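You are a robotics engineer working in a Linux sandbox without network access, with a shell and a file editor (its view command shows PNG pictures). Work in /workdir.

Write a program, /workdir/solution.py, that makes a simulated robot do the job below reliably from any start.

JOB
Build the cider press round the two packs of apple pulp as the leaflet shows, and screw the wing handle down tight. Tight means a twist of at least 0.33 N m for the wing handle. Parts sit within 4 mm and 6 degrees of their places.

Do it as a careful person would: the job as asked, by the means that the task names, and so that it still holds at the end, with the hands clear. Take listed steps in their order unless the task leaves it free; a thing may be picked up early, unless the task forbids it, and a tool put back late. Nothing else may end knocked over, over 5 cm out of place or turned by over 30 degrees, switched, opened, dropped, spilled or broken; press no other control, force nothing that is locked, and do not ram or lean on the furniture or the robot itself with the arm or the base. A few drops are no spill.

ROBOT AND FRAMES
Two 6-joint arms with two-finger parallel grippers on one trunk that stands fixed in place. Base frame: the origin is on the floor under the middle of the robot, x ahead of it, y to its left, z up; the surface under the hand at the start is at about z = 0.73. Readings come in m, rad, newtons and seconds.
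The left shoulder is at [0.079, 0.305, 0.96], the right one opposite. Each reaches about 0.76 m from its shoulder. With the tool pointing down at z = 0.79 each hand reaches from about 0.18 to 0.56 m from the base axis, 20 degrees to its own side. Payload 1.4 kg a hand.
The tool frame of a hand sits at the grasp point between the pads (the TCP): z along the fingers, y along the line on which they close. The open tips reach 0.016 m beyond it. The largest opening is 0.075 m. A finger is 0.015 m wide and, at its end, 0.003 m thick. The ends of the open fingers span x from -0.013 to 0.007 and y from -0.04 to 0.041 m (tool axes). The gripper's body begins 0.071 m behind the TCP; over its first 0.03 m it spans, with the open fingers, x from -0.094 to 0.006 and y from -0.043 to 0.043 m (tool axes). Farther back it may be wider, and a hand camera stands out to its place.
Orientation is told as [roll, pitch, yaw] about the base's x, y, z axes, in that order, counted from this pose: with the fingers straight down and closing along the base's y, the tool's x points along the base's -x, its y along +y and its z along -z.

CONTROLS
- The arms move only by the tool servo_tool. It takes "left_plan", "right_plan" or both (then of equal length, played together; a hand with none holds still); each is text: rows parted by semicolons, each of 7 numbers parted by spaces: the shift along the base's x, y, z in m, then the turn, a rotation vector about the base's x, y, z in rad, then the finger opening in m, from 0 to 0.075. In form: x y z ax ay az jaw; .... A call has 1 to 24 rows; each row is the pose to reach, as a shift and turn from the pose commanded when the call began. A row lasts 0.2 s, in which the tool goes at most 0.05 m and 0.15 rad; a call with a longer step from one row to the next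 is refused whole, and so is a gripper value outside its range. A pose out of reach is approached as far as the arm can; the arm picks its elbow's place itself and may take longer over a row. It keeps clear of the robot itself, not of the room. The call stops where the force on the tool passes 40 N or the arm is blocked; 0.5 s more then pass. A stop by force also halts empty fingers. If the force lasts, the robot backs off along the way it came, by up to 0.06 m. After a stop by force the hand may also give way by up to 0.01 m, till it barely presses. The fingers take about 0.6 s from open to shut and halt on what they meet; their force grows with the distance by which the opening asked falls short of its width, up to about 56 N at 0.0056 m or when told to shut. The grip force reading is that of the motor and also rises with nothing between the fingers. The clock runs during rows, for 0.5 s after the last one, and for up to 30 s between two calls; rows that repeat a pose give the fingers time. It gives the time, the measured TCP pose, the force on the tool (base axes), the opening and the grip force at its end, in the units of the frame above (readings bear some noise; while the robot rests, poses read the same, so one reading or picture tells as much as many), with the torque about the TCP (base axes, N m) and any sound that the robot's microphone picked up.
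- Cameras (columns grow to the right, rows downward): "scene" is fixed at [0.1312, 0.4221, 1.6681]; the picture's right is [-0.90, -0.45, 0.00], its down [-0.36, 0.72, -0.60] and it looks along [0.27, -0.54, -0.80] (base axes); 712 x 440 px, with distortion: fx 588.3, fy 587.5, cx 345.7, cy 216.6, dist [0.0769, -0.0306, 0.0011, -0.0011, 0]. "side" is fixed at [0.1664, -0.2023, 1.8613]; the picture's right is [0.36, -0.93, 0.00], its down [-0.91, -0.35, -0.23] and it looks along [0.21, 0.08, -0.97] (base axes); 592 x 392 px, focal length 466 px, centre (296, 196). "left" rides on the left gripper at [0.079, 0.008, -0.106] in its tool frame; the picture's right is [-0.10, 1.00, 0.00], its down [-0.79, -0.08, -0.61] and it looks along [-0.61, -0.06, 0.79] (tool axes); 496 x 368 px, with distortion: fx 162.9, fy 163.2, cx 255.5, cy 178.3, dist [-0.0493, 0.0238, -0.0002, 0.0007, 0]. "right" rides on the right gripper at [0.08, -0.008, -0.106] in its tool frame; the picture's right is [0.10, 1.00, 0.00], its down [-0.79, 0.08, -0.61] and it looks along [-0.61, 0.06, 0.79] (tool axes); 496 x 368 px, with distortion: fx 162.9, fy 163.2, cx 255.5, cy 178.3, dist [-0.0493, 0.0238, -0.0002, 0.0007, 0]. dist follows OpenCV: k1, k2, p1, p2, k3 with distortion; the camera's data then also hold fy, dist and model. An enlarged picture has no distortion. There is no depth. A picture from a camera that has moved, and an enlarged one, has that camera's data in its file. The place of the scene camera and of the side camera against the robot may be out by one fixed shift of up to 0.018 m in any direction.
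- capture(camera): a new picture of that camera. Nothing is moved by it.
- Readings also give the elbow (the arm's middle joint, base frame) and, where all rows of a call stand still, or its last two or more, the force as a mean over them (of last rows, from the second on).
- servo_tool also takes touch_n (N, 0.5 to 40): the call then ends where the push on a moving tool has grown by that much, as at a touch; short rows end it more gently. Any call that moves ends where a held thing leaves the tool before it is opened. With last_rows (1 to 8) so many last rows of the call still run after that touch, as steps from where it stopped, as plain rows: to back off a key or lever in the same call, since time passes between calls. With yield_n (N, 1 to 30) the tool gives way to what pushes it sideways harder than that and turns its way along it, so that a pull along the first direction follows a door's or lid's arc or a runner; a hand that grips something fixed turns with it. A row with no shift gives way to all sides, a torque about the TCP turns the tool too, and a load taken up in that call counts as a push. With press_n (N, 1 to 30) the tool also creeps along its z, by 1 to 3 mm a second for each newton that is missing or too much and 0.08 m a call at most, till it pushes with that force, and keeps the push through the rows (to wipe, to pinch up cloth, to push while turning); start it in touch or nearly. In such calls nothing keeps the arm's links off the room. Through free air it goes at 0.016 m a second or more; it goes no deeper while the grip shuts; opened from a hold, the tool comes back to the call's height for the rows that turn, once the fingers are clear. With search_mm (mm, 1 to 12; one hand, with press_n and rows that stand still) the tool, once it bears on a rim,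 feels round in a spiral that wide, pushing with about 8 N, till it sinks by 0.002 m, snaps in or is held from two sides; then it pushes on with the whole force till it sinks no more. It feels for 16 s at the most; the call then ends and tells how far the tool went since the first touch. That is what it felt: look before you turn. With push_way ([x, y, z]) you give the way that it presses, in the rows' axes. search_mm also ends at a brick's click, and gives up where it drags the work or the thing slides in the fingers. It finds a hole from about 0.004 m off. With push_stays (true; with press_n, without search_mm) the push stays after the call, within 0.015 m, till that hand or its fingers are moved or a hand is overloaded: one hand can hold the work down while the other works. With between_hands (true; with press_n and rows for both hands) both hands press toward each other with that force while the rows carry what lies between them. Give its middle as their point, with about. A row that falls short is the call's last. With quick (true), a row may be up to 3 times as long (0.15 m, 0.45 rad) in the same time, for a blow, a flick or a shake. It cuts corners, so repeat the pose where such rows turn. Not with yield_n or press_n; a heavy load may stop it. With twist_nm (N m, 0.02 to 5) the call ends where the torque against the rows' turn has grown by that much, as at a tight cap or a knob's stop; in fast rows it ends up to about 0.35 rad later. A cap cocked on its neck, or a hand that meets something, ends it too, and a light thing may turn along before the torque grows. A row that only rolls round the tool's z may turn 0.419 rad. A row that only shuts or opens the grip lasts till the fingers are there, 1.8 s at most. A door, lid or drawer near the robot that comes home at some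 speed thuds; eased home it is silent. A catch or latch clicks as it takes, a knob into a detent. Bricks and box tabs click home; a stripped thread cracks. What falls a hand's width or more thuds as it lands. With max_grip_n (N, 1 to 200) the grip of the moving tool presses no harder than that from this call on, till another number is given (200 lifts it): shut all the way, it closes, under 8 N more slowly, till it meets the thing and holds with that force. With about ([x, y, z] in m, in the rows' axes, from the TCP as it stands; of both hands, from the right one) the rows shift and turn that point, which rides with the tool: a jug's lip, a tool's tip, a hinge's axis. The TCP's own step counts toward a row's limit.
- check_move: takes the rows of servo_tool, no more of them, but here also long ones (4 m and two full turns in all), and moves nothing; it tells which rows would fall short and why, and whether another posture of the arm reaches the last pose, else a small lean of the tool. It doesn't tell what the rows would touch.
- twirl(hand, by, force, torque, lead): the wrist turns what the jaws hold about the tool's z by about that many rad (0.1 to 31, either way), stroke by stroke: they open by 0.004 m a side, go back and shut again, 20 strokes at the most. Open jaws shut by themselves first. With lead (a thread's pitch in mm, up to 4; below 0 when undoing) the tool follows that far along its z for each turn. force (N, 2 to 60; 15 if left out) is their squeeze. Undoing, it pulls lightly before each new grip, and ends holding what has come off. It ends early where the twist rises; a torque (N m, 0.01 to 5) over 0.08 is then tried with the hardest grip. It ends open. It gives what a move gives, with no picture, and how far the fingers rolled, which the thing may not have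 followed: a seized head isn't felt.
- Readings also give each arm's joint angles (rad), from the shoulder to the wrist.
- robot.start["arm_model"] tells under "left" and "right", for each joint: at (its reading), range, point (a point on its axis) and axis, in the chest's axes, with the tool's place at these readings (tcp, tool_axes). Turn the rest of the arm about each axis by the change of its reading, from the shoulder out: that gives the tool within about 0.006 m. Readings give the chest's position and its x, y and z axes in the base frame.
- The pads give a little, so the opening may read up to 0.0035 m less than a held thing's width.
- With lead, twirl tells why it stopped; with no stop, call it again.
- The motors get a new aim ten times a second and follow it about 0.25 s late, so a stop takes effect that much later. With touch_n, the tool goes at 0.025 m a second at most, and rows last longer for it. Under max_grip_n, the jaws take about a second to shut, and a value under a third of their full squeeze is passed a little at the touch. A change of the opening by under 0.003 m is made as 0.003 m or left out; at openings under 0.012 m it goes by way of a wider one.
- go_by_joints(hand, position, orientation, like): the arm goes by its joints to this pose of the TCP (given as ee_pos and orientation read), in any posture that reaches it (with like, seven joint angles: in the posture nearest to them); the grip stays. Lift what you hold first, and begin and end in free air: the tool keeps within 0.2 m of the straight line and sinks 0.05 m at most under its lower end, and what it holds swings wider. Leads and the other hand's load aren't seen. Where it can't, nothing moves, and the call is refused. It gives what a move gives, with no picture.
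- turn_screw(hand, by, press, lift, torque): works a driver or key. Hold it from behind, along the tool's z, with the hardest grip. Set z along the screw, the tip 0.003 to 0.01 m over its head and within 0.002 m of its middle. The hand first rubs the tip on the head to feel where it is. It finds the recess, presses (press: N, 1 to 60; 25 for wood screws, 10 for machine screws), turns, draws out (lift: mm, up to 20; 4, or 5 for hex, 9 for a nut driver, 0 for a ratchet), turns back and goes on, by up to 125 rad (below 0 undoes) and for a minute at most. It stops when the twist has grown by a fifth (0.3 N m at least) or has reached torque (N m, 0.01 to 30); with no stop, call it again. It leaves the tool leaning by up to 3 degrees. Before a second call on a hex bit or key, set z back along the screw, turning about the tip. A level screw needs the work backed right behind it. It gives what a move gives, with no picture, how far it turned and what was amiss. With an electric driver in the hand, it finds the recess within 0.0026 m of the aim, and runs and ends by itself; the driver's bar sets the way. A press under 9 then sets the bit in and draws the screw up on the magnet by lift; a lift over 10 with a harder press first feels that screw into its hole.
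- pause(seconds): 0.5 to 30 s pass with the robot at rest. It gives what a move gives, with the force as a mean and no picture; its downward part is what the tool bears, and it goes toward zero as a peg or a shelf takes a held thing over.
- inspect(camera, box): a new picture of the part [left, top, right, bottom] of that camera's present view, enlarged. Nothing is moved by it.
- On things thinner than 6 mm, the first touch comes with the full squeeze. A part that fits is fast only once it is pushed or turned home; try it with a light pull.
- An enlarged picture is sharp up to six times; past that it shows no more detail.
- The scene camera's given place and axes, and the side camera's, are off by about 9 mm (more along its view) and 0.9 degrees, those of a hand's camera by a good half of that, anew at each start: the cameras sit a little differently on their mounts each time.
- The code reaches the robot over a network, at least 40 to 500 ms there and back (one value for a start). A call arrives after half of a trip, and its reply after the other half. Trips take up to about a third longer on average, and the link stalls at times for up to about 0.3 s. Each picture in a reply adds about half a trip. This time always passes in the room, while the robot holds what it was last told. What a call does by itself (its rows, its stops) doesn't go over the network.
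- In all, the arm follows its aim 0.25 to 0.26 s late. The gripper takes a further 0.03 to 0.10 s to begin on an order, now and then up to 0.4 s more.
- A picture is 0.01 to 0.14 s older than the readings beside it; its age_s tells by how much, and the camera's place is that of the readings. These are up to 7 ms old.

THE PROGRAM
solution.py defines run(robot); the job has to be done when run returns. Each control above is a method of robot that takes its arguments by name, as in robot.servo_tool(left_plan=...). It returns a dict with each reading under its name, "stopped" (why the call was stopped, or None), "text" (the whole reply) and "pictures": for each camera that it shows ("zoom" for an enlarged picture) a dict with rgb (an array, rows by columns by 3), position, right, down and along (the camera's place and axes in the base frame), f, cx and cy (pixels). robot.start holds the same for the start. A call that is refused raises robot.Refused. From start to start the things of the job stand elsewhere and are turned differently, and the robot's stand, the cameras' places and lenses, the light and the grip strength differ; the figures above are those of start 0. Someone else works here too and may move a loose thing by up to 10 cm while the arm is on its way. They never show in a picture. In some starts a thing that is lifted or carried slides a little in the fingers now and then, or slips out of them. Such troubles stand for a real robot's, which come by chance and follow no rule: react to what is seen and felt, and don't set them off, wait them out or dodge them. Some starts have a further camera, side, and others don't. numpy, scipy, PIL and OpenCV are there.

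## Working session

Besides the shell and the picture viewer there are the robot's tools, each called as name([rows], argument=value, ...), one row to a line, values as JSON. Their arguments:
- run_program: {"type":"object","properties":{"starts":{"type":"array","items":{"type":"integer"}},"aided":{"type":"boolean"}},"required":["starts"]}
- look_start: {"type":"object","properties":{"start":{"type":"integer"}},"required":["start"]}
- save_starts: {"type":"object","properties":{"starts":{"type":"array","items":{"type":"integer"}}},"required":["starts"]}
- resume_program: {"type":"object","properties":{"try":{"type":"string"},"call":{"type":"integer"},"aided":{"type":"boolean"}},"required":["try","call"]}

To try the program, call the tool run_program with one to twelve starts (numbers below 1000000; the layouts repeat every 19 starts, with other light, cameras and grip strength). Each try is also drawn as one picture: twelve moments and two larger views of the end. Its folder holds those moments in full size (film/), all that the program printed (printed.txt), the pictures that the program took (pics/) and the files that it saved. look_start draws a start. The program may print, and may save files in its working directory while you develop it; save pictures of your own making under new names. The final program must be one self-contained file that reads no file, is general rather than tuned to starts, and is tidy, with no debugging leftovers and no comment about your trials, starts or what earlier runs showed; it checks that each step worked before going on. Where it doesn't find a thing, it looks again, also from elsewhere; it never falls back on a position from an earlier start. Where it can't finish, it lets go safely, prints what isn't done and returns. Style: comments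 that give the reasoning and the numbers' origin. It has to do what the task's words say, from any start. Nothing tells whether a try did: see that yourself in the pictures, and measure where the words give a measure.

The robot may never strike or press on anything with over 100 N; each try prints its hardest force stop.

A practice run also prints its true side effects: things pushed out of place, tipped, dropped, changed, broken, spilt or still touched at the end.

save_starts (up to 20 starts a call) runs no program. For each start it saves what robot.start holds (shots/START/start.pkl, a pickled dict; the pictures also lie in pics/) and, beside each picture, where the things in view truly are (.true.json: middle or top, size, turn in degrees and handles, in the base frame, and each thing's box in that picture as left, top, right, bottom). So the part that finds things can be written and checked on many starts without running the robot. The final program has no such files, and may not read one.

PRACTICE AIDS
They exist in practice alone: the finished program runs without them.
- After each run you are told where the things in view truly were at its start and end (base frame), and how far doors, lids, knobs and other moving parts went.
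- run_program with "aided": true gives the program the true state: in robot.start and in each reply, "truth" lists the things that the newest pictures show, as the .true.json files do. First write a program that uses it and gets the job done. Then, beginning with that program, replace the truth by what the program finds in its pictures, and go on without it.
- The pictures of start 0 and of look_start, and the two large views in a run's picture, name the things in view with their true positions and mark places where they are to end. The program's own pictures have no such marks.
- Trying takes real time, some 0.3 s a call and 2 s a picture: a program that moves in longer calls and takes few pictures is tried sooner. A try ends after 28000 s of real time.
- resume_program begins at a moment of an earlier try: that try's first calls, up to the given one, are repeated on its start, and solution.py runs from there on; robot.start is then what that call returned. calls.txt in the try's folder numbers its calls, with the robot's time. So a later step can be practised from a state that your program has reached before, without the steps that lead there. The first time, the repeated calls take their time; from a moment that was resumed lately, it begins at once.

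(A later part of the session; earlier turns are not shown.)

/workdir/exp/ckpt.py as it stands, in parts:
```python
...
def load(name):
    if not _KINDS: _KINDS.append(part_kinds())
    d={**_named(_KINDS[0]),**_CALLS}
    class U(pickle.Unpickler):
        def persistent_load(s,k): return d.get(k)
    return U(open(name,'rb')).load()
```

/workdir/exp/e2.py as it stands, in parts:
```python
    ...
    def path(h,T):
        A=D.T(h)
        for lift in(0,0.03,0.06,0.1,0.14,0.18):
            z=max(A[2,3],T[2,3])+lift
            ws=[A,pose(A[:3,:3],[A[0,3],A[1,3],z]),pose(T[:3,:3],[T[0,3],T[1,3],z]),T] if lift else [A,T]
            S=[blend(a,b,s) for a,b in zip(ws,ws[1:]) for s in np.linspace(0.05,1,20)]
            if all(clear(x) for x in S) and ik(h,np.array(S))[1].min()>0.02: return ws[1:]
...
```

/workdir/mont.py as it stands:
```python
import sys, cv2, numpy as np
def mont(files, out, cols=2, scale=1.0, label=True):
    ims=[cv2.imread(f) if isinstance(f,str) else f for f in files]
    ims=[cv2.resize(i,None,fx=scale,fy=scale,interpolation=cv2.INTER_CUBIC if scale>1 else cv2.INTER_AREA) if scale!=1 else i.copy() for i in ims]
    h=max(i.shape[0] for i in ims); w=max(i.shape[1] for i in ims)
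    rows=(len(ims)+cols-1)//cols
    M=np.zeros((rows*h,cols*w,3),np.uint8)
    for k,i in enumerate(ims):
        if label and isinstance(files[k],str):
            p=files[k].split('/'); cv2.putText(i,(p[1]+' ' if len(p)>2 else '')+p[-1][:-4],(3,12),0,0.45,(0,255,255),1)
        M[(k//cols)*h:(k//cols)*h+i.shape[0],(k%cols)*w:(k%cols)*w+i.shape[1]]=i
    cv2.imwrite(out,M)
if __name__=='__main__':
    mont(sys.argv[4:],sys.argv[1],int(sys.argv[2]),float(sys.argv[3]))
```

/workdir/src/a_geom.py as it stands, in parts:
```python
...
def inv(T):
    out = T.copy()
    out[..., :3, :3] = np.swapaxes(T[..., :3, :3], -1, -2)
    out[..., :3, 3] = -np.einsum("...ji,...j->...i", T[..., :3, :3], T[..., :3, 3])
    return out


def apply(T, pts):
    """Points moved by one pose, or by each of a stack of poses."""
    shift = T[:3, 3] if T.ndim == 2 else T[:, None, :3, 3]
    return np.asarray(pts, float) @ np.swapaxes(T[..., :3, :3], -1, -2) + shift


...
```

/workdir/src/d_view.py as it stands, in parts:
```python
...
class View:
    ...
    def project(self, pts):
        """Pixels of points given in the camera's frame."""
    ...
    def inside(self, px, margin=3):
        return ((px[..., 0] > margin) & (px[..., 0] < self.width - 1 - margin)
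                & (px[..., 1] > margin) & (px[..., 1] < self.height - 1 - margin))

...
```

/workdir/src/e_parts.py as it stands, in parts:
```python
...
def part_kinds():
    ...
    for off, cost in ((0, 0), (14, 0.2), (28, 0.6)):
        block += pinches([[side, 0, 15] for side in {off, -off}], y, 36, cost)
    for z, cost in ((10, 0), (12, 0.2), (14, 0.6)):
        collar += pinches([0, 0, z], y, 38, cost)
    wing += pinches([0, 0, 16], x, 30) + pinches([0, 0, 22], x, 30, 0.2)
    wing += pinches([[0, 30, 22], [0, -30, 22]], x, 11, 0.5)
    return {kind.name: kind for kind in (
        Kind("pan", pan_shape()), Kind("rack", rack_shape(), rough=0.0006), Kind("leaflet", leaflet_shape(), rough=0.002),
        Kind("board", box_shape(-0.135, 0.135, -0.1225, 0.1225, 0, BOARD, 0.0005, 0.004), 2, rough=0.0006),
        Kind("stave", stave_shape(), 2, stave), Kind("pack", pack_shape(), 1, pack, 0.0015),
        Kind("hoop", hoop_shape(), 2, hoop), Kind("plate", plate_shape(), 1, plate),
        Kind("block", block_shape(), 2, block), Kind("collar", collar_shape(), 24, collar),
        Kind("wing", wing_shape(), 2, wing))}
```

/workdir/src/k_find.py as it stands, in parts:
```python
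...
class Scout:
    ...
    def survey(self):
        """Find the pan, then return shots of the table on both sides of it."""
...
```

```bash
cd /workdir && cat src/j_plan.py; cat exp/dev.py exp/ckpt.py exp/e6.py mk.sh; cat /tmp/d1.py
```

```text
# ------------------------------------------------------------------ planning
class Seat:
    """Where a part belongs, as a pose in the pan's frame.

    `entry` is the height over that pose at which the part meets what guides it,
    and `drops` are the heights from which it may be let go.
    """

    def __init__(self, kind, local, entry, drops):
        self.kind, self.local, self.entry, self.drops = kind, local, entry, drops


def seats():
    """The leaflet's steps 2 to 8. Heights follow from stacking the parts on the pan's floor."""
    def at(z, yaw=0.0, out=0.0):
        return pose(rz(yaw), rz(yaw) @ [out, 0, z])
    walls, plates = SLOT_TOP - PAN_FLOOR, PAN_FLOOR + PACK_H
    block = plates + PLATE_H
    collar = block + BLOCK_H
    wing = collar + COLLAR_H
    hoop = PAN_FLOOR + STAVE[2] - 0.0157
    return ([Seat("pack", at(PAN_FLOOR, a), walls, [0.001, 0.005]) for a in (0, math.pi)]
            + [Seat("stave", at(PAN_FLOOR, a * DEG, SLOT_R), walls, [0.001, 0.005, 0.009])
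               for a in (22.5, -22.5, -67.5, 67.5, -112.5, 112.5, -157.5, 157.5)]
            + [Seat("hoop", at(hoop), 0.0157, [0.001, 0.005])]
            + [Seat("plate", at(plates, a), hoop + 0.0187 - plates, [0.001, 0.006, 0.012]) for a in (0, math.pi)]
            + [Seat("block", at(block), SPINDLE_TOP - block, [0.001, 0.008, 0.016]),
               Seat("collar", at(collar), SPINDLE_TOP - collar, [0.001, 0.008, 0.016]),
               Seat("wing", at(SPINDLE_TOP - 0.003), 0.003, [0.0])])


def shortfall(arm, stages, obstacles):
    """The cost, for each candidate, of passing through `stages`; infinite where it can't.

    A stage is the tool's poses, the fingers' openings and the shape and poses of
    a load, or None. Poses near a joint's limit or near an obstacle cost more.
    """
    solved = [arm.solve(tools) for tools, _, _ in stages]
    reserve = np.min([r for _, r in solved], 0)
    gaps = np.where(reserve > 0.04, 0.008, 0.0)
    for (tools, openings, load), (q, _) in zip(stages, solved):
        rows = np.nonzero(gaps > 0.0008)[0]
        if len(rows):
            bodies = arm.bodies(q[rows], openings[rows], tools[rows]) + ([(load[0], load[1][rows])] if load else [])
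            gaps[rows] = np.minimum(gaps[rows], room(bodies, obstacles, 0.008))
    cost = 1.5 * np.maximum(1 - reserve / 0.35, 0) ** 2 + 1.5 * (1 - gaps / 0.008) ** 2
    return np.where(gaps > 0.0008, cost, np.inf)


def ways_off(tools):
    """The shifts by which open fingers may come and go: along themselves, or from above."""
    return [-0.05 * tools[..., :3, 2], np.broadcast_to(0.045 * UP, tools[..., :3, 2].shape)]


class Choice:
    """For each grip, the cheapest of the ways that were offered."""

    def __init__(self, n):
        self.cost, self.ways = np.full(n, np.inf), [None] * n

    def offer(self, rows, costs, way):
        for k in np.nonzero(costs < self.cost[rows])[0]:
            self.cost[rows[k]], self.ways[rows[k]] = costs[k], way(k)


def pickups(cell, arm, thing, rows):
    """How the grips `rows` of a thing could be taken where it is: (grip in its frame, opening, way off)."""
    kind, choice = thing.kind, Choice(len(thing.kind.tools))
    obstacles = cell.obstacles(skip=[thing])
    for turn in kind.turns:
        for spare, extra in ((0.024, 0), (0.012, 0.3), (0.007, 0.8)):
            for way in (0, 1):
                todo = rows[choice.cost[rows] > extra + 0.2 * way]
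                grips = turn @ kind.tools[todo]
                tools, openings = thing.T @ grips, np.minimum(kind.widths[todo] + spare, 0.075)
                off = ways_off(tools)[way]
                stages = [(shifted(tools, s * off), openings, None) for s in (0, 0.3, 0.6, 1)]
                stages.append((shifted(tools, 0.04 * UP), kind.widths[todo], None))
                costs = shortfall(arm, stages, obstacles) + extra + 0.2 * way
                for stage in stages[1:4]:
                    good = np.nonzero(np.isfinite(costs))[0]
                    if len(good):
                        gaps = room(hand_bodies(stage[0][good], openings[good]), [(thing.shape, thing.T)], 0.002)
                        costs[good[gaps < 0.001]] = np.inf
                choice.offer(todo, costs, lambda k: (grips[k], openings[k], off[k]))
    return choice


def placings(cell, arm, thing, seat, grips, widths):
    """How a thing held by each of `grips` could be seated: (its pose in the pan, drop, opening, way off)."""
    choice, obstacles = Choice(len(grips)), cell.obstacles(skip=[thing])
    for turn in thing.kind.turns:
        goal = cell.pan.T @ seat.local @ turn
        above = shifted(goal @ grips, (seat.entry + 0.008) * UP)
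        rows = np.nonzero(np.isfinite(shortfall(arm, [(above, widths, None)], obstacles)))[0]
        for drop in seat.drops:
            for spare, extra in ((0.016, 0), (0.009, 0.2), (0.005, 0.6)):
                for way in (0, 1):
                    extras = extra + 0.2 * way + 60 * drop
                    todo = rows[choice.cost[rows] > extras]
                    tools, openings = shifted(goal @ grips[todo], drop * UP), np.minimum(widths[todo] + spare, 0.075)
                    off = ways_off(tools)[way]
                    stages = [(shifted(tools, s * off), openings, None) for s in (0, 0.3, 0.6, 1)]
                    stages += [(shifted(tools, seat.entry / 2 * UP), widths[todo], None), (above[todo], widths[todo], None)]
                    costs = shortfall(arm, stages, obstacles) + extras
                    for stage in stages[1:4]:
                        good = np.nonzero(np.isfinite(costs))[0]
                        if len(good):
                            gaps = room(hand_bodies(stage[0][good], openings[good]), [(thing.shape, goal)], 0.002)
                            costs[good[gaps < 0.0005]] = np.inf
                    choice.offer(todo, costs, lambda k: (seat.local @ turn, drop, openings[k], off[k]))
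    return choice


LEVERS = np.array([0.5, 0.5, 0.4, 0.28, 0.22, 0.14])    # how far the hand moves, at most, for a rad of each joint


def route(cell, arm, goal):
    """A path of joint angles to `goal` that keeps 14 mm from everything, or what its ends allow; None if none is found.

    It is the shortest way over a roadmap whose legs are only checked when they are wanted.
    """
    obstacles, rng = cell.obstacles(arm), np.random.default_rng(2)

    def gaps(q):
        return arm.room(q, arm.opening, obstacles, 0.015, arm.held and (arm.held.shape, arm.held.local))

    def length(i, j):
        return norm((nodes[i] - nodes[j]) * LEVERS)

    def clear(i, j):
        s = np.linspace(0, 1, 2 + int(length(i, j) / 0.008))
        need = np.full(len(s), 0.014)
        for end, k, away in ((0, i, s), (1, j, 1 - s)):
            if k == end:
                need = np.minimum(need, end_gaps[end] - 0.0015 + 0.06 * away * length(i, j))
        q = nodes[i] + np.outer(s, nodes[j] - nodes[i])
        return all((gaps(q[k::3]) >= need[k::3]).all() for k in range(min(3, len(s))))

    nodes = [arm.q, goal]
    end_gaps, checked = gaps(np.array(nodes)), {}
    lifted = np.array([shifted(arm.tool_at(q), shift) for q in nodes for shift in
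                       [(-back, 0, up) for up in (0.02, 0.05, 0.085, 0.125) for back in (0, 0.04)]])
    q, reserve = arm.solve(lifted)
    nodes += list(q[reserve > 0.02])
    for scatter in (0.0, 0.15, 0.3, 0.5, 0.5):
        if scatter:
            pairs = np.array(nodes)[rng.integers(len(nodes), size=(2, 60))]
            q = pairs[0] + rng.random((60, 1)) * (pairs[1] - pairs[0]) + scatter * rng.normal(size=(60, 6))
            q = q[arm.solve(arm.tool_at(q))[1] > 0.1]
            q = q[np.abs(arm.solve(arm.tool_at(q))[0] - q).max(1) < 1e-6]
            nodes += list(q[gaps(q) >= 0.014][:20]) if len(q) else []
        for _ in range(80):
            queue, reached, path = [(0.0, [0])], set(), None
            while queue and path is None:
                cost, way = heapq.heappop(queue)
                if way[-1] == 1:
                    path = way
                elif way[-1] not in reached:
                    reached.add(way[-1])
                    for k in set(range(len(nodes))) - reached:
                        if checked.get((way[-1], k), True):
                            heapq.heappush(queue, (cost + length(way[-1], k) + 0.01, way + [k]))
            if path is None:
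                break
            for leg in zip(path, path[1:]):
                if leg not in checked:
                    checked[leg] = clear(*leg)
                if not checked[leg]:
                    break
            else:
                return [nodes[i] + s * (nodes[j] - nodes[i]) for i, j in zip(path, path[1:])
                        for s in np.linspace(0, 1, 2 + int(length(i, j) / 0.02))[1:]]
    return None


def travel(cell, arm, T):
    """Take the tool to the pose T, round whatever is in the way."""
    q, reserve = arm.solve(T)
    path = route(cell, arm, q) if reserve > 0 else None
    if path is None:
        raise Trouble(f"no free way for the {arm.hand} arm")
    arm.follow(path)


def good_postures(arm, merit):
    """Joint angles with the hand well over the table, best first by merit(q, frames); drawn at random and refined."""
    rng = np.random.default_rng(3)
    low, high = np.array([-1.3, -1.0, -1.0, -2.0, -1.15, -1.8]), np.array([1.3, 1.4, 1.2, -0.2, 1.15, 1.8])
    q, kept, merits = rng.uniform(low, high, (20000, 6)), np.zeros((0, 6)), np.zeros(0)
    for scatter in (0.2, 0.1, 0):
        frames = arm.stand @ links(arm.hand, q)
        up = (frames[:, 6, 2, 3] > TABLE_Z + 0.13) & (frames[:, 6, 0, 3] > 0.1)
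        kept, merits = np.vstack([kept, q[up]]), np.r_[merits, merit(q[up], frames[up])]
        best = np.argsort(-merits)[:1500]
        kept, merits = kept[best], merits[best]
        q = np.clip(np.repeat(kept[:150], 20, 0) + scatter * rng.normal(size=(3000, 6)), low, high)
    return kept


def take_posture(cell, arm, postures, shun=()):
    """Go to the first of the postures that has room, also from the bodies in `shun`, and a way to it."""
    for batch in np.array_split(postures, 30):
        roomy = arm.room(batch, 0.075, cell.obstacles(arm) + list(shun), 0.035) >= 0.035
        for q in batch[roomy][:2]:
            if path := route(cell, arm, q):
                return arm.follow(path)
    raise Trouble(f"no free place for the {arm.hand} arm")


def sight(camera, frames, pts):
    """For each posture, how finely a hand's camera sees level ground at the points (0: not at all), and its places."""
    eyes = frames[:, 6] @ camera.local
    rays = pts - eyes[:, None, :3, 3]
    in_tool, ranges = rays @ frames[:, 6, :3, :3], np.linalg.norm(rays, axis=2)
    # As the camera sees them, the fingers begin 30 degrees off the tool's z.
    free = camera.lens.inside(camera.lens.project(rays @ eyes[:, :3, :3]), 8) & (-in_tool[..., 0] < 0.55 * in_tool[..., 2])
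    steep = np.maximum(-rays[..., 2] / ranges, 0)
    return free * np.sqrt(steep * 0.35 / np.maximum(ranges, 0.35)), eyes[:, :3, 3]


def shadow(cell, frames, pts):
    """For each posture, the share of the fixed cameras' rays to the points that the arm cuts."""
    joints = frames[..., :3, 3][:, [1, 2, 3, 5, 6]]
    knots = np.concatenate([joints, (joints[:, 1:] + joints[:, :-1]) / 2], 1)
    cut = []
    for eye in [camera.T[:3, 3] for camera in cell.cameras.values() if camera.parent is None]:
        rays = (pts - eye) / np.linalg.norm(pts - eye, axis=1, keepdims=True)
        aside = ((knots - eye) ** 2).sum(2)[..., None] - ((knots - eye) @ rays.T) ** 2
        cut.append((aside.min(1) < 0.08 ** 2).mean(1))
    return np.mean(cut, 0)


def vantage(cell, arm, pts, before):
    """Take a hand's camera to where it sees the points well, in another way than in the postures `before`."""
    def merit(q, frames):
        seen, eyes = sight(cell.cameras[arm.hand], frames, pts)
        merits = seen.mean(1) * (seen > 0).mean(1)
        for old in before:
            eye = (arm.tool_at(old) @ cell.cameras[arm.hand].local)[:3, 3]
            merits *= 1 - np.exp(-((eyes - eye) ** 2).sum(1) / 0.16 ** 2 - ((q - old) ** 2).sum(1) / 3.0 ** 2)
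        return merits

    take_posture(cell, arm, good_postures(arm, merit))
    before.append(arm.q)


def park(cell, arm, pts, shun=()):
    """Get an arm out of the way of the work at the points and of the fixed cameras, with its own camera on them."""
    middle = pts.mean(0)

    def merit(q, frames):
        hand = frames[:, 5:, :3, 3]
        away = np.linalg.norm((hand - middle)[..., :2], axis=2).min(1)
        aside = (SIDE[arm.hand] * (hand[..., 1] - middle[1])).min(1)
        near = np.maximum(0.3 - away, 0) + np.maximum(0.25 - aside, 0)
        return sight(cell.cameras[arm.hand], frames, pts)[0].mean(1) - 2 * shadow(cell, frames, pts) - 10 * near

    take_posture(cell, arm, good_postures(arm, merit), shun)
import pickle, os, time, sys, traceback, io
np.set_printoptions(precision=4,suppress=True,linewidth=200)
_LOG=open('log.txt','w')
def log(*a):
    print('%3d'%REC.n,*a,file=_LOG,flush=True)
def mm(v): return np.round(np.asarray(v)*1000,1)
def dg(v): return np.round(np.asarray(v)/DEG,2)
class Rec:
    def __init__(s,robot):
        s.r=robot; s.start=robot.start; s.Refused=robot.Refused; s.n=0; s.f=open('rec.pkl','wb'); s.dump('start',{},robot.start); s.last=robot.start; s.truth=robot.start.get('truth')
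    def dump(s,name,k,r):
        r=dict(r); r['pictures']={c:{**p,'rgb':cv2.imencode('.png',p['rgb'])[1]} for c,p in r.get('pictures',{}).items()}
        pickle.dump((name,k,r),s.f); s.f.flush()
    def __getattr__(s,name):
        def f(**k):
            r=getattr(s.r,name)(**k); s.n+=1; s.dump(name,k,r); s.truth=r.get('truth',s.truth)
            extra=[l for l in r['text'].split('\n') if l and not l.startswith(('left_','right_','time_s','chest','picture','left joints allow','right joints allow'))]
            if name not in('capture','inspect','check_move'):
                s.last=r
                if r['stopped'] or extra: log('   >>',name,r['stopped'],extra)
            return r
        return f
# ---- checkpoints: the whole object graph, with code objects and shapes by name
exec(open('/workdir/exp/ckpt.py').read())
# ---- overlays
_OV={}
def _flush():
    os.makedirs('ov',exist_ok=True)
    for n,im in list(_OV.items()):
        cv2.imwrite('ov/%04d.jpg'%n,im,[1,85])
    _OV.clear()
_shoot=Cell.shoot
def shoot(self,camera,pts=None):
    _flush(); s=_shoot(self,camera,pts)
    if s: s.n=REC.n; _canvas(s)
    return s
def _canvas(s):
    if s.n not in _OV:
        im=cv2.imread('ov/%04d.jpg'%s.n) if os.path.exists('ov/%04d.jpg'%s.n) else None
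        if im is None:
            im=cv2.resize(s.view.rgb[:,:,::-1],None,fx=744/s.view.width,fy=744/s.view.width,interpolation=cv2.INTER_CUBIC); cv2.putText(im,'%d %s'%(s.n,s.name),(3,18),0,0.6,(0,255,255),2)
        _OV[s.n]=im
    return _OV[s.n]
Cell.shoot=shoot
_match=match
def match(view,outline,X0,prior,rough):
    fit=_match(view,outline,X0,prior,rough); fit.X0=X0; fit.px=outline.place(fit.pose)[0]; return fit
_track=Cell.track
def track(self,shot,thing,*a,**k):
    fit=_track(self,shot,thing,*a,**k)
    if fit:
        t=twist_of(inv(fit.X0)@fit.pose); log('  see',shot.n,shot.name,thing.name,'q%.2f n%.0f s%.0f'%(fit.quality,fit.stretches,fit.surprise),mm(t[:3]),dg(t[3:]),'' if fit.good else 'BAD')
        im=_canvas(shot)
        for p in (fit.px+.5)*744/shot.view.width-.5: cv2.circle(im,(int(p[0]*16),int(p[1]*16)),10,(0,255,0) if fit.good else (255,0,255),-1,cv2.LINE_AA,4)
    return fit
Cell.track=track
NAMES={'oak stave':'stave','pack of apple pulp':'pack','half round plate':'plate','basket hoop':'hoop','bridge block':'block','thrust collar':'collar'}
def true_things(s):
    import json,glob
    d={}
    for f in glob.glob(f'/workdir/shots/{s%19}/pics/*.true.json'):
        for t in json.load(open(f))['things']: d[(t['name'],tuple(t['centre']))]=t
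    return list(d.values())
def run(robot):
    global REC
    REC=Rec(robot); s=int(os.getcwd().split('start')[-1].split('_')[0])
    try: main(REC,s)
    except Exception:
        log(traceback.format_exc()); print(traceback.format_exc()[-600:])
    _flush()
import pickle,copyreg,zlib
def _mine(c): return isinstance(c,type) and globals().get(c.__name__) is c and c.__module__==Arm.__module__
def _blank(c): return c.__new__(c)
def _view(d):
    v=View.__new__(View); v.__dict__.update(d); v.rgb=cv2.imdecode(v.rgb,1); v.colour=colour_of(v.rgb); return v
def _named(kinds):
    d={'cls:'+k:v for k,v in globals().items() if _mine(v)}
    d.update({'PALM':PALM,'SH':SHOULDER,'STALK':STALK,'F1':FINGERS[1],'F-1':FINGERS[-1],**{'L%d'%j:s for j,s in LIMBS}})
    for k,v in kinds.items(): d['kind:'+k]=v; d['shape:'+k]=v.shape
    d['kinds']=kinds; d['robot']=globals().get('REC'); return d
class _Call:
    def __init__(s,f): s.f=f
    def __call__(s,*a): return s.f(*a)
_CALLS={'blank':_Call(_blank),'view':_Call(_view)}
def save(name,obj,cell):
    ids={id(v):k for k,v in {**_named(cell.kinds),**_CALLS}.items() if v is not None}
    class P(pickle.Pickler):
        def persistent_id(s,o): return ids.get(id(o))
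        def reducer_override(s,o):
            if type(o) is View: return _CALLS['view'],({**o.__dict__,'fields':{},'colour':None,'rgb':cv2.imencode('.png',o.rgb)[1]},)
            if _mine(type(o)): return _CALLS['blank'],(type(o),),o.__dict__
            return NotImplemented
    with open(name,'wb') as f: P(f).dump(obj)
_KINDS=[]
def load(name):
    if not _KINDS: _KINDS.append(part_kinds())
    d={**_named(_KINDS[0]),**_CALLS}
    class U(pickle.Unpickler):
        def persistent_load(s,k): return d.get(k)
    return U(open(name,'rb')).load()
def main(robot,s):
    c=Cell(robot); sc=Scout(c)
    if 'fake' in os.getcwd():
        def fp(): c.pan=c.add('pan',None,pose(None,[0.5,0.1,0.73]),spread6(1,1)); return True
        sc.find_pan=fp
    shots=sc.survey(); t=[t for t in true_things(s) if 'pan' in t['name']][0]
    d=gap(pose(rz((t['yaw']+90)*DEG),[*t['centre'][:2],0.73])@pose(None,[0.0125,0,0]),c.pan.T); print('pan off',mm(d[0]),dg(d[1][2]),len(shots))
    save('survey.pkl',(c,shots),c)
#!/bin/bash
# mk.sh exp/eX.py : development build ; mk.sh final : the real thing
cd /workdir
if [ "$1" = final ]; then cat src/*.py > solution.py; else cat src/*.py exp/dev.py "$@" > solution.py; fi
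python3 -m py_compile solution.py
import sys,time; sys.path.insert(0,'/workdir')
from devlib import *
s=int(sys.argv[1]); c,shots=load(glob.glob(f'runs/012_start{s}/survey.pkl')[0]); m=c.pan.T[:3,3]
t0=time.time(); rel=Relief(c,shots,m[:2]-[.33,.56],m[:2]+[.25,.62]); print('relief',time.time()-t0)
def rests(sh,ups,zs=(0,BOARD)): return [shifted(resting(sh,u),[0,0,TABLE_Z+z]) for u in ups for z in zs]
off=c.pan.T[:3,3]-true_pan(s)[:3,3]
print([(t['name'][-5:],np.round(np.array(t['centre'][:2])+off[:2],3).tolist(),t['yaw'],t['tilt']) for t in truth(s) if 'stave' not in t['name']])
for name,ups,span,zs in (('rack',[UP],2*np.pi,[0]),('board',[UP],np.pi,[0]),('hoop',[UP],np.pi,None),('block',[UP],np.pi,None),('plate',[UP],2*np.pi,None),('wing',[UP],np.pi,None),('collar',[UP],0.01,None),('collar',[[.4,0,1]],2*np.pi,[0]),('pack',[UP],2*np.pi,None),('pack',[[1,0,0],[-1,0,0]],np.pi,[0]),('stave',[UP],np.pi,[BOARD])):
    sh=c.kinds[name].shape; t0=time.time(); f=rel.search(sh,rests(sh,ups,zs or (0,BOARD)),span,10 if name=='stave' else 4)
    print(name,'%.1fs'%(time.time()-t0),' | '.join('%.2f %s %d'%(v,np.round(apply(T,sh.middle),3),yaw_of(T)/DEG) for v,T in f))
ims=[]
for k in (3,6,11,34,41):
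    L=rel.layer(k); ims.append(np.clip(np.hypot(*L)*600,0,255).astype(np.uint8)[::-1,::-1])
cv2.imwrite('/tmp/m.png',cv2.resize(np.vstack(ims[:3]),None,fx=1.6,fy=1.6))
```

```bash
cd /workdir && sed -i 's/box_shape(-0.135, 0.135, -0.1225, 0.1225, 0, BOARD, 0.0005, 0.004)/box_shape(-0.1513, 0.1513, -0.1153, 0.1153, 0, BOARD, 0.0005, 0.004)/' src/e_parts.py && cat devlib.py | head -60; for s in 4 13 17; do python3 /tmp/d1.py $s | cut -c1-400 | grep -v stave; done
```

```text
import pickle,glob,json,sys,os
for _f in sorted(glob.glob('/workdir/src/*.py')): exec(compile(open(_f).read(),_f,'exec'))
exec(open('/workdir/exp/ckpt.py').read())
from mont import mont
np.set_printoptions(precision=4,suppress=True,linewidth=170)
def loadpics(run):
    log,pics=pickle.load(open(glob.glob(f'/workdir/runs/{run}*/log.pkl')[0],'rb'))
    for p in pics: p['rgb']=cv2.imdecode(p['png'],1)
    return log,pics
def samples(v,shape,T,occ=(),idx=None):
    """T: part in camera frame"""
    eye=inv(T)[:3,3]; P,Dn,ids,sharp=shape.outline(eye)
    Pc=apply(T,P); px=v.project(Pc); t=v.project(Pc+1e-4*Dn@T[:3,:3].T)-px; L=np.linalg.norm(t,axis=1)
    n=(t/(L[:,None]+1e-12))[:,::-1]*[-1,1]
    if idx is None:
        Ps=apply(T,sharp); dist=np.linalg.norm(Ps,axis=1)
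        ok=v.inside(px)&(Pc[:,2]>0.02)&(L>0.25e-4*v.focal[0]/Pc[:,2])
        for sh,To in [(shape,T)]+list(occ):
            Ti=inv(To); ok&=sh.depth(Ti[:3,3],(Ps/dist[:,None])@Ti[:3,:3].T,0.0006)>dist-0.0012
        idx=np.nonzero(ok)[0]
    return Pc[idx],px[idx],n[idx],idx
def jac(v,Pc,c):
    px=v.project(Pc); J=[]
    for k in range(6):
        e=np.eye(3)[k%3]*1e-6
        J.append((v.project(Pc+(e if k<3 else np.cross(e,Pc-c)))-px)/1e-6)
    return np.stack(J,-1)
def bump(T,d,c): return shifted(turned(T,d[3:],c),d[:3])
def match1(v,px,n,sig):
    off,s=v.edges_near(px,n,int(2.5*sig+2)); w=s*np.exp(-0.5*(off/sig)**2); k=w.argmax(1); r=np.arange(len(px))
    return off[r,k],w[r,k]
def refine(v,shape,T,sigs=(6,4,3,2,1.5,1.2,1.2),occ=(),prior=(0.02,0.2)):
    for sig in sigs:
        Pc,px,n,_=samples(v,shape,T,occ)
        if len(px)<10: return T,0
        c=Pc.mean(0); J=np.einsum('nij,ni->nj',jac(v,Pc,c),n); r,w=match1(v,px,n,sig)
        T=bump(T,np.linalg.solve(J.T@(J*w[:,None])/sig**2+np.diag(np.repeat(prior,3)**-2.),J.T@(w*r)/sig**2),c)
    return T,w.mean()
def draw(v,items,scale=1.0,label='',occ=(),gamma=1.0):
    im=cv2.resize((255*(v.rgb[:,:,::-1]/255.)**gamma).astype(np.uint8),None,fx=scale,fy=scale,interpolation=cv2.INTER_CUBIC)
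    for k,(sh,T) in enumerate(items):
        Pc,px,n,_=samples(v,sh,T,[x for j,x in enumerate(items) if j!=k]+list(occ))
        for p in (px+.5)*scale-.5: cv2.circle(im,(int(round(p[0]*16)),int(round(p[1]*16))),8,(0,255,0),-1,cv2.LINE_AA,4)
    cv2.putText(im,label,(3,15),0,0.6,(0,255,255),2); return im
def rectify(v,T,o,a,b,ext,res=0.0002,grid=0.01,gamma=0.7):
    """T part in camera; plane o+s*a+t*b; ext=(s0,s1,t0,t1); t upward in picture"""
    s=np.arange(ext[0],ext[1],res); t=np.arange(ext[3],ext[2],-res); S,Tt=np.meshgrid(s,t)
    P=np.array(o)+S[...,None]*np.array(a)+Tt[...,None]*np.array(b)
    im=cv2.remap(v.rgb[:,:,::-1].copy(),v.project(apply(T,P)).astype(np.float32),None,cv2.INTER_CUBIC)
    im=(255*(im/255.)**gamma).astype(np.uint8); ov=im.copy()
    for g in np.arange(np.ceil(ext[0]/grid),ext[1]/grid):
        x=int(round((g*grid-ext[0])/res)); cv2.line(ov,(x,0),(x,9999),(255,255,0),1); cv2.putText(im,'%d'%round(g*grid*1000),(x+1,10),0,0.35,(255,255,255))
    for g in np.arange(np.ceil(ext[2]/grid),ext[3]/grid):
        y=int(round((ext[3]-g*grid)/res)); cv2.line(ov,(0,y),(9999,y),(255,255,0),1); cv2.putText(im,'%d'%round(g*grid*1000),(1,y-1),0,0.35,(255,255,255))
    return cv2.addWeighted(im,0.7,ov,0.3,0)
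def truth(s):
    d={}
    for f in glob.glob(f'/workdir/shots/{s}/pics/*.true.json'):
        for t in json.load(open(f))['things']: d[(t['name'],tuple(t['centre']))]=t
    return list(d.values())
relief 0.05436086654663086
[('s pan', [0.523, 0.03], -83.0, 0), (' pulp', [0.379, 0.403], -140.0, 0), ('plate', [0.449, -0.192], -90.0, 0), (' pulp', [0.296, 0.298], -117.0, 90), ('plate', [0.448, -0.304], -90.0, 0), (' hoop', [0.562, -0.218], -90.0, 0), ('block', [0.579, -0.331], -90.0, 0), ('ollar', [0.339, -0.338], -164.0, 28)]
rack 2.6s 0.14 [ 0.495 -0.249  0.741] 180 | 0.13 [0.51  0.341 0.741] 3 | 0.12 [0.533 0.341 0.741] -176 | 0.12 [0.48  0.339 0.741] 3
board 1.2s 0.25 [ 0.493 -0.249  0.735] 0 | 0.20 [0.505 0.339 0.735] 3 | 0.19 [ 0.52  -0.249  0.735] 0 | 0.18 [ 0.43  -0.249  0.735] 0
hoop 2.5s 0.27 [ 0.56  -0.219  0.76 ] 168 | 0.19 [ 0.57  -0.211  0.751] 139 | 0.18 [ 0.573 -0.224  0.751] 80 | 0.17 [ 0.563 -0.239  0.751] 121
block 0.8s 0.20 [ 0.578 -0.331  0.751] 0 | 0.15 [ 0.428 -0.009  0.742] 98 | 0.14 [0.42  0.046 0.742] 92 | 0.14 [0.515 0.021 0.751] 98
plate 1.9s 0.25 [ 0.445 -0.191  0.758] 0 | 0.24 [ 0.445 -0.304  0.758] 0 | 0.19 [ 0.593 -0.204  0.758] 26 | 0.18 [ 0.598 -0.216  0.758] 5
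wing 0.7s 0.19 [ 0.345 -0.164  0.754] 69 | 0.10 [0.418 0.014 0.754] 40 | 0.09 [ 0.348 -0.151  0.745] 69 | 0.08 [0.445 0.336 0.745] 0
collar 0.0s 0.18 [ 0.338 -0.339  0.737] 0 | 0.12 [0.423 0.019 0.746] 0 | 0.09 [ 0.35  -0.161  0.737] 0 | 0.08 [ 0.49  -0.151  0.737] 0
collar 0.5s 0.25 [ 0.338 -0.339  0.744] 0 | 0.12 [0.423 0.024 0.744] 83 | 0.12 [ 0.425 -0.014  0.744] 69 | 0.10 [ 0.615 -0.334  0.744] -13
pack 2.1s 0.20 [0.378 0.404 0.786] -50 | 0.13 [0.385 0.414 0.786] -39 | 0.12 [0.635 0.021 0.786] 180 | 0.12 [0.365 0.396 0.786] -78
pack 1.1s 0.27 [0.295 0.299 0.75 ] 153 | 0.17 [ 0.573 -0.319  0.75 ] 0 | 0.17 [ 0.323 -0.274  0.75 ] 92 | 0.17 [ 0.323 -0.286  0.75 ] 92
relief 0.0526430606842041
[('s pan', [0.498, 0.201], -92.0, 0), (' pulp', [0.388, 0.555], 93.0, 0), ('plate', [0.464, -0.028], -89.0, 0), (' pulp', [0.402, 0.44], -89.0, 0), ('plate', [0.438, -0.196], 162.0, 0), (' hoop', [0.578, -0.053], -89.0, 0), ('block', [0.596, -0.166], -89.0, 0), ('ollar', [0.384, -0.108], -164.0, 0)]
rack 2.6s 0.16 [0.508 0.501 0.741] 1 | 0.14 [0.53  0.501 0.741] 180 | 0.14 [0.483 0.501 0.741] -178 | 0.13 [0.585 0.501 0.741] 180
board 1.2s 0.23 [0.51  0.498 0.735] 1 | 0.22 [ 0.51  -0.084  0.735] 1 | 0.16 [0.53  0.498 0.735] 1 | 0.16 [0.498 0.498 0.735] 1
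hoop 2.7s 0.27 [ 0.578 -0.054  0.76 ] 29 | 0.18 [ 0.585 -0.044  0.751] 139 | 0.18 [ 0.585 -0.069  0.751] 139 | 0.17 [ 0.59  -0.057  0.751] 36
block 0.8s 0.25 [ 0.598 -0.167  0.751] 0 | 0.15 [ 0.583 -0.167  0.751] 0 | 0.13 [ 0.56  -0.169  0.751] 5 | 0.12 [ 0.61  -0.167  0.751] 0
plate 2.1s 0.24 [ 0.438 -0.197  0.758] -109 | 0.21 [ 0.463 -0.029  0.758] 0 | 0.17 [ 0.45  -0.202  0.758] -109 | 0.16 [ 0.613 -0.039  0.758] 20
wing 0.7s 0.14 [ 0.343 -0.027  0.745] 139 | 0.09 [0.573 0.463 0.745] 0 | 0.08 [0.45  0.458 0.745] 0 | 0.08 [0.505 0.463 0.745] 0
collar 0.0s 0.21 [ 0.383 -0.109  0.746] 0 | 0.08 [ 0.378 -0.187  0.737] 0 | 0.08 [ 0.465 -0.039  0.746] 0 | 0.08 [0.398 0.208 0.746] 0
collar 0.5s 0.23 [ 0.385 -0.109  0.744] -41 | 0.09 [ 0.638 -0.167  0.744] -13 | 0.09 [ 0.56  -0.167  0.744] -166 | 0.08 [ 0.58  -0.044  0.744] 69
pack 2.2s 0.21 [0.4   0.443 0.786] 5 | 0.19 [0.388 0.556 0.786] 180 | 0.18 [0.4   0.431 0.786] -16 | 0.15 [0.388 0.543 0.786] -174
pack 1.0s 0.19 [ 0.593 -0.154  0.75 ] 4 | 0.17 [0.405 0.553 0.75 ] 92 | 0.15 [ 0.565 -0.154  0.75 ] 0 | 0.15 [0.408 0.466 0.75 ] 92
relief 0.05258464813232422
[('s pan', [0.453, -0.063], -80.0, 0), (' pulp', [0.302, 0.329], -44.0, 0), ('plate', [0.394, -0.296], -87.0, 0), (' pulp', [0.342, 0.185], -87.0, 0), ('plate', [0.399, -0.408], -87.0, 0), (' hoop', [0.526, -0.297], 87.0, 0), ('block', [0.531, -0.429], -87.0, 0), ('ollar', [0.305, -0.419], 126.0, 0)]
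rack 2.8s 0.15 [ 0.445 -0.351  0.741] -176 | 0.14 [ 0.345 -0.356  0.741] 1 | 0.13 [ 0.425 -0.351  0.741] -176 | 0.13 [ 0.315 -0.356  0.741] 3
board 1.3s 0.25 [ 0.443 -0.351  0.735] 3 | 0.20 [0.448 0.247 0.735] 3 | 0.19 [ 0.483 -0.348  0.735] 3 | 0.18 [ 0.468 -0.348  0.735] 3
hoop 2.8s 0.26 [ 0.528 -0.298  0.76 ] 176 | 0.17 [ 0.508 -0.308  0.76 ] 99 | 0.17 [ 0.535 -0.308  0.751] 165 | 0.17 [ 0.518 -0.316  0.751] 95
block 0.8s 0.23 [ 0.533 -0.428  0.751] 0 | 0.13 [ 0.52  -0.431  0.751] 0 | 0.13 [ 0.393 -0.408  0.742] 92 | 0.12 [ 0.543 -0.436  0.742] 5
plate 2.0s 0.25 [ 0.4   -0.408  0.758] 5 | 0.23 [ 0.393 -0.296  0.758] 5 | 0.17 [ 0.4   -0.421  0.758] 0 | 0.16 [ 0.398 -0.396  0.758] 5
wing 0.7s 0.08 [ 0.263 -0.291  0.745] 17 | 0.08 [ 0.363 -0.301  0.745] 0 | 0.08 [ 0.37  -0.051  0.754] 0 | 0.07 [0.45  0.194 0.754] 17
collar 0.0s 0.22 [ 0.305 -0.421  0.746] 0 | 0.10 [ 0.315 -0.456  0.737] 0 | 0.09 [ 0.515 -0.306  0.737] 0 | 0.08 [0.273 0.004 0.737] 0
collar 0.5s 0.25 [ 0.308 -0.421  0.744] -27 | 0.10 [ 0.268 -0.293  0.744] 13 | 0.10 [ 0.568 -0.426  0.744] 13 | 0.09 [ 0.5   -0.431  0.744] -166
pack 2.2s 0.22 [0.3   0.329 0.786] 45 | 0.22 [0.343 0.184 0.786] 5 | 0.17 [0.34  0.172 0.786] -22 | 0.16 [0.308 0.319 0.786] 22
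pack 1.1s 0.19 [ 0.528 -0.416  0.75 ] 4 | 0.16 [ 0.278 -0.103  0.75 ] 92 | 0.16 [ 0.278 -0.353  0.75 ] 92 | 0.16 [ 0.278 -0.388  0.75 ] 92
```

```bash
cd /workdir && cat > /tmp/v1.py <<'EOF'
import sys; sys.path.insert(0,'/workdir')
from devlib import *
def crops(shots,p,half=0.07,size=260):
    out=[]
    for sh in shots:
        X=apply(inv(sh.T),np.array([p])); px=sh.view.project(X)[0]
        if X[0,2]<0.02 or not sh.view.inside(px): continue
        r=half*sh.view.focal[0]/X[0,2]
        M=np.array([[2*r/size,0,px[0]-r],[0,2*r/size,px[1]-r]])
        im=cv2.warpAffine(sh.view.rgb[:,:,::-1].copy(),M,(size,size),flags=cv2.INTER_CUBIC|cv2.WARP_INVERSE_MAP)
        cv2.putText(im,sh.name,(3,15),0,0.5,(0,255,255),1); out.append(im)
    return out
if __name__=='__main__':
    rows=[]
    for s,p in ((17,[0.265,-0.292,0.745]),(13,[0.343,-0.027,0.75]),(4,[0.345,-0.164,0.75])):
        c,shots=load(glob.glob(f'runs/012_start{s}/survey.pkl')[0])
        o=crops(shots,p)[:5]; o+= [o[0]*0]*(5-len(o)); rows.append(np.hstack(o))
    cv2.imwrite('/tmp/m.png',np.vstack(rows))
EOF
python3 /tmp/v1.py
```

```text
(no output)
```

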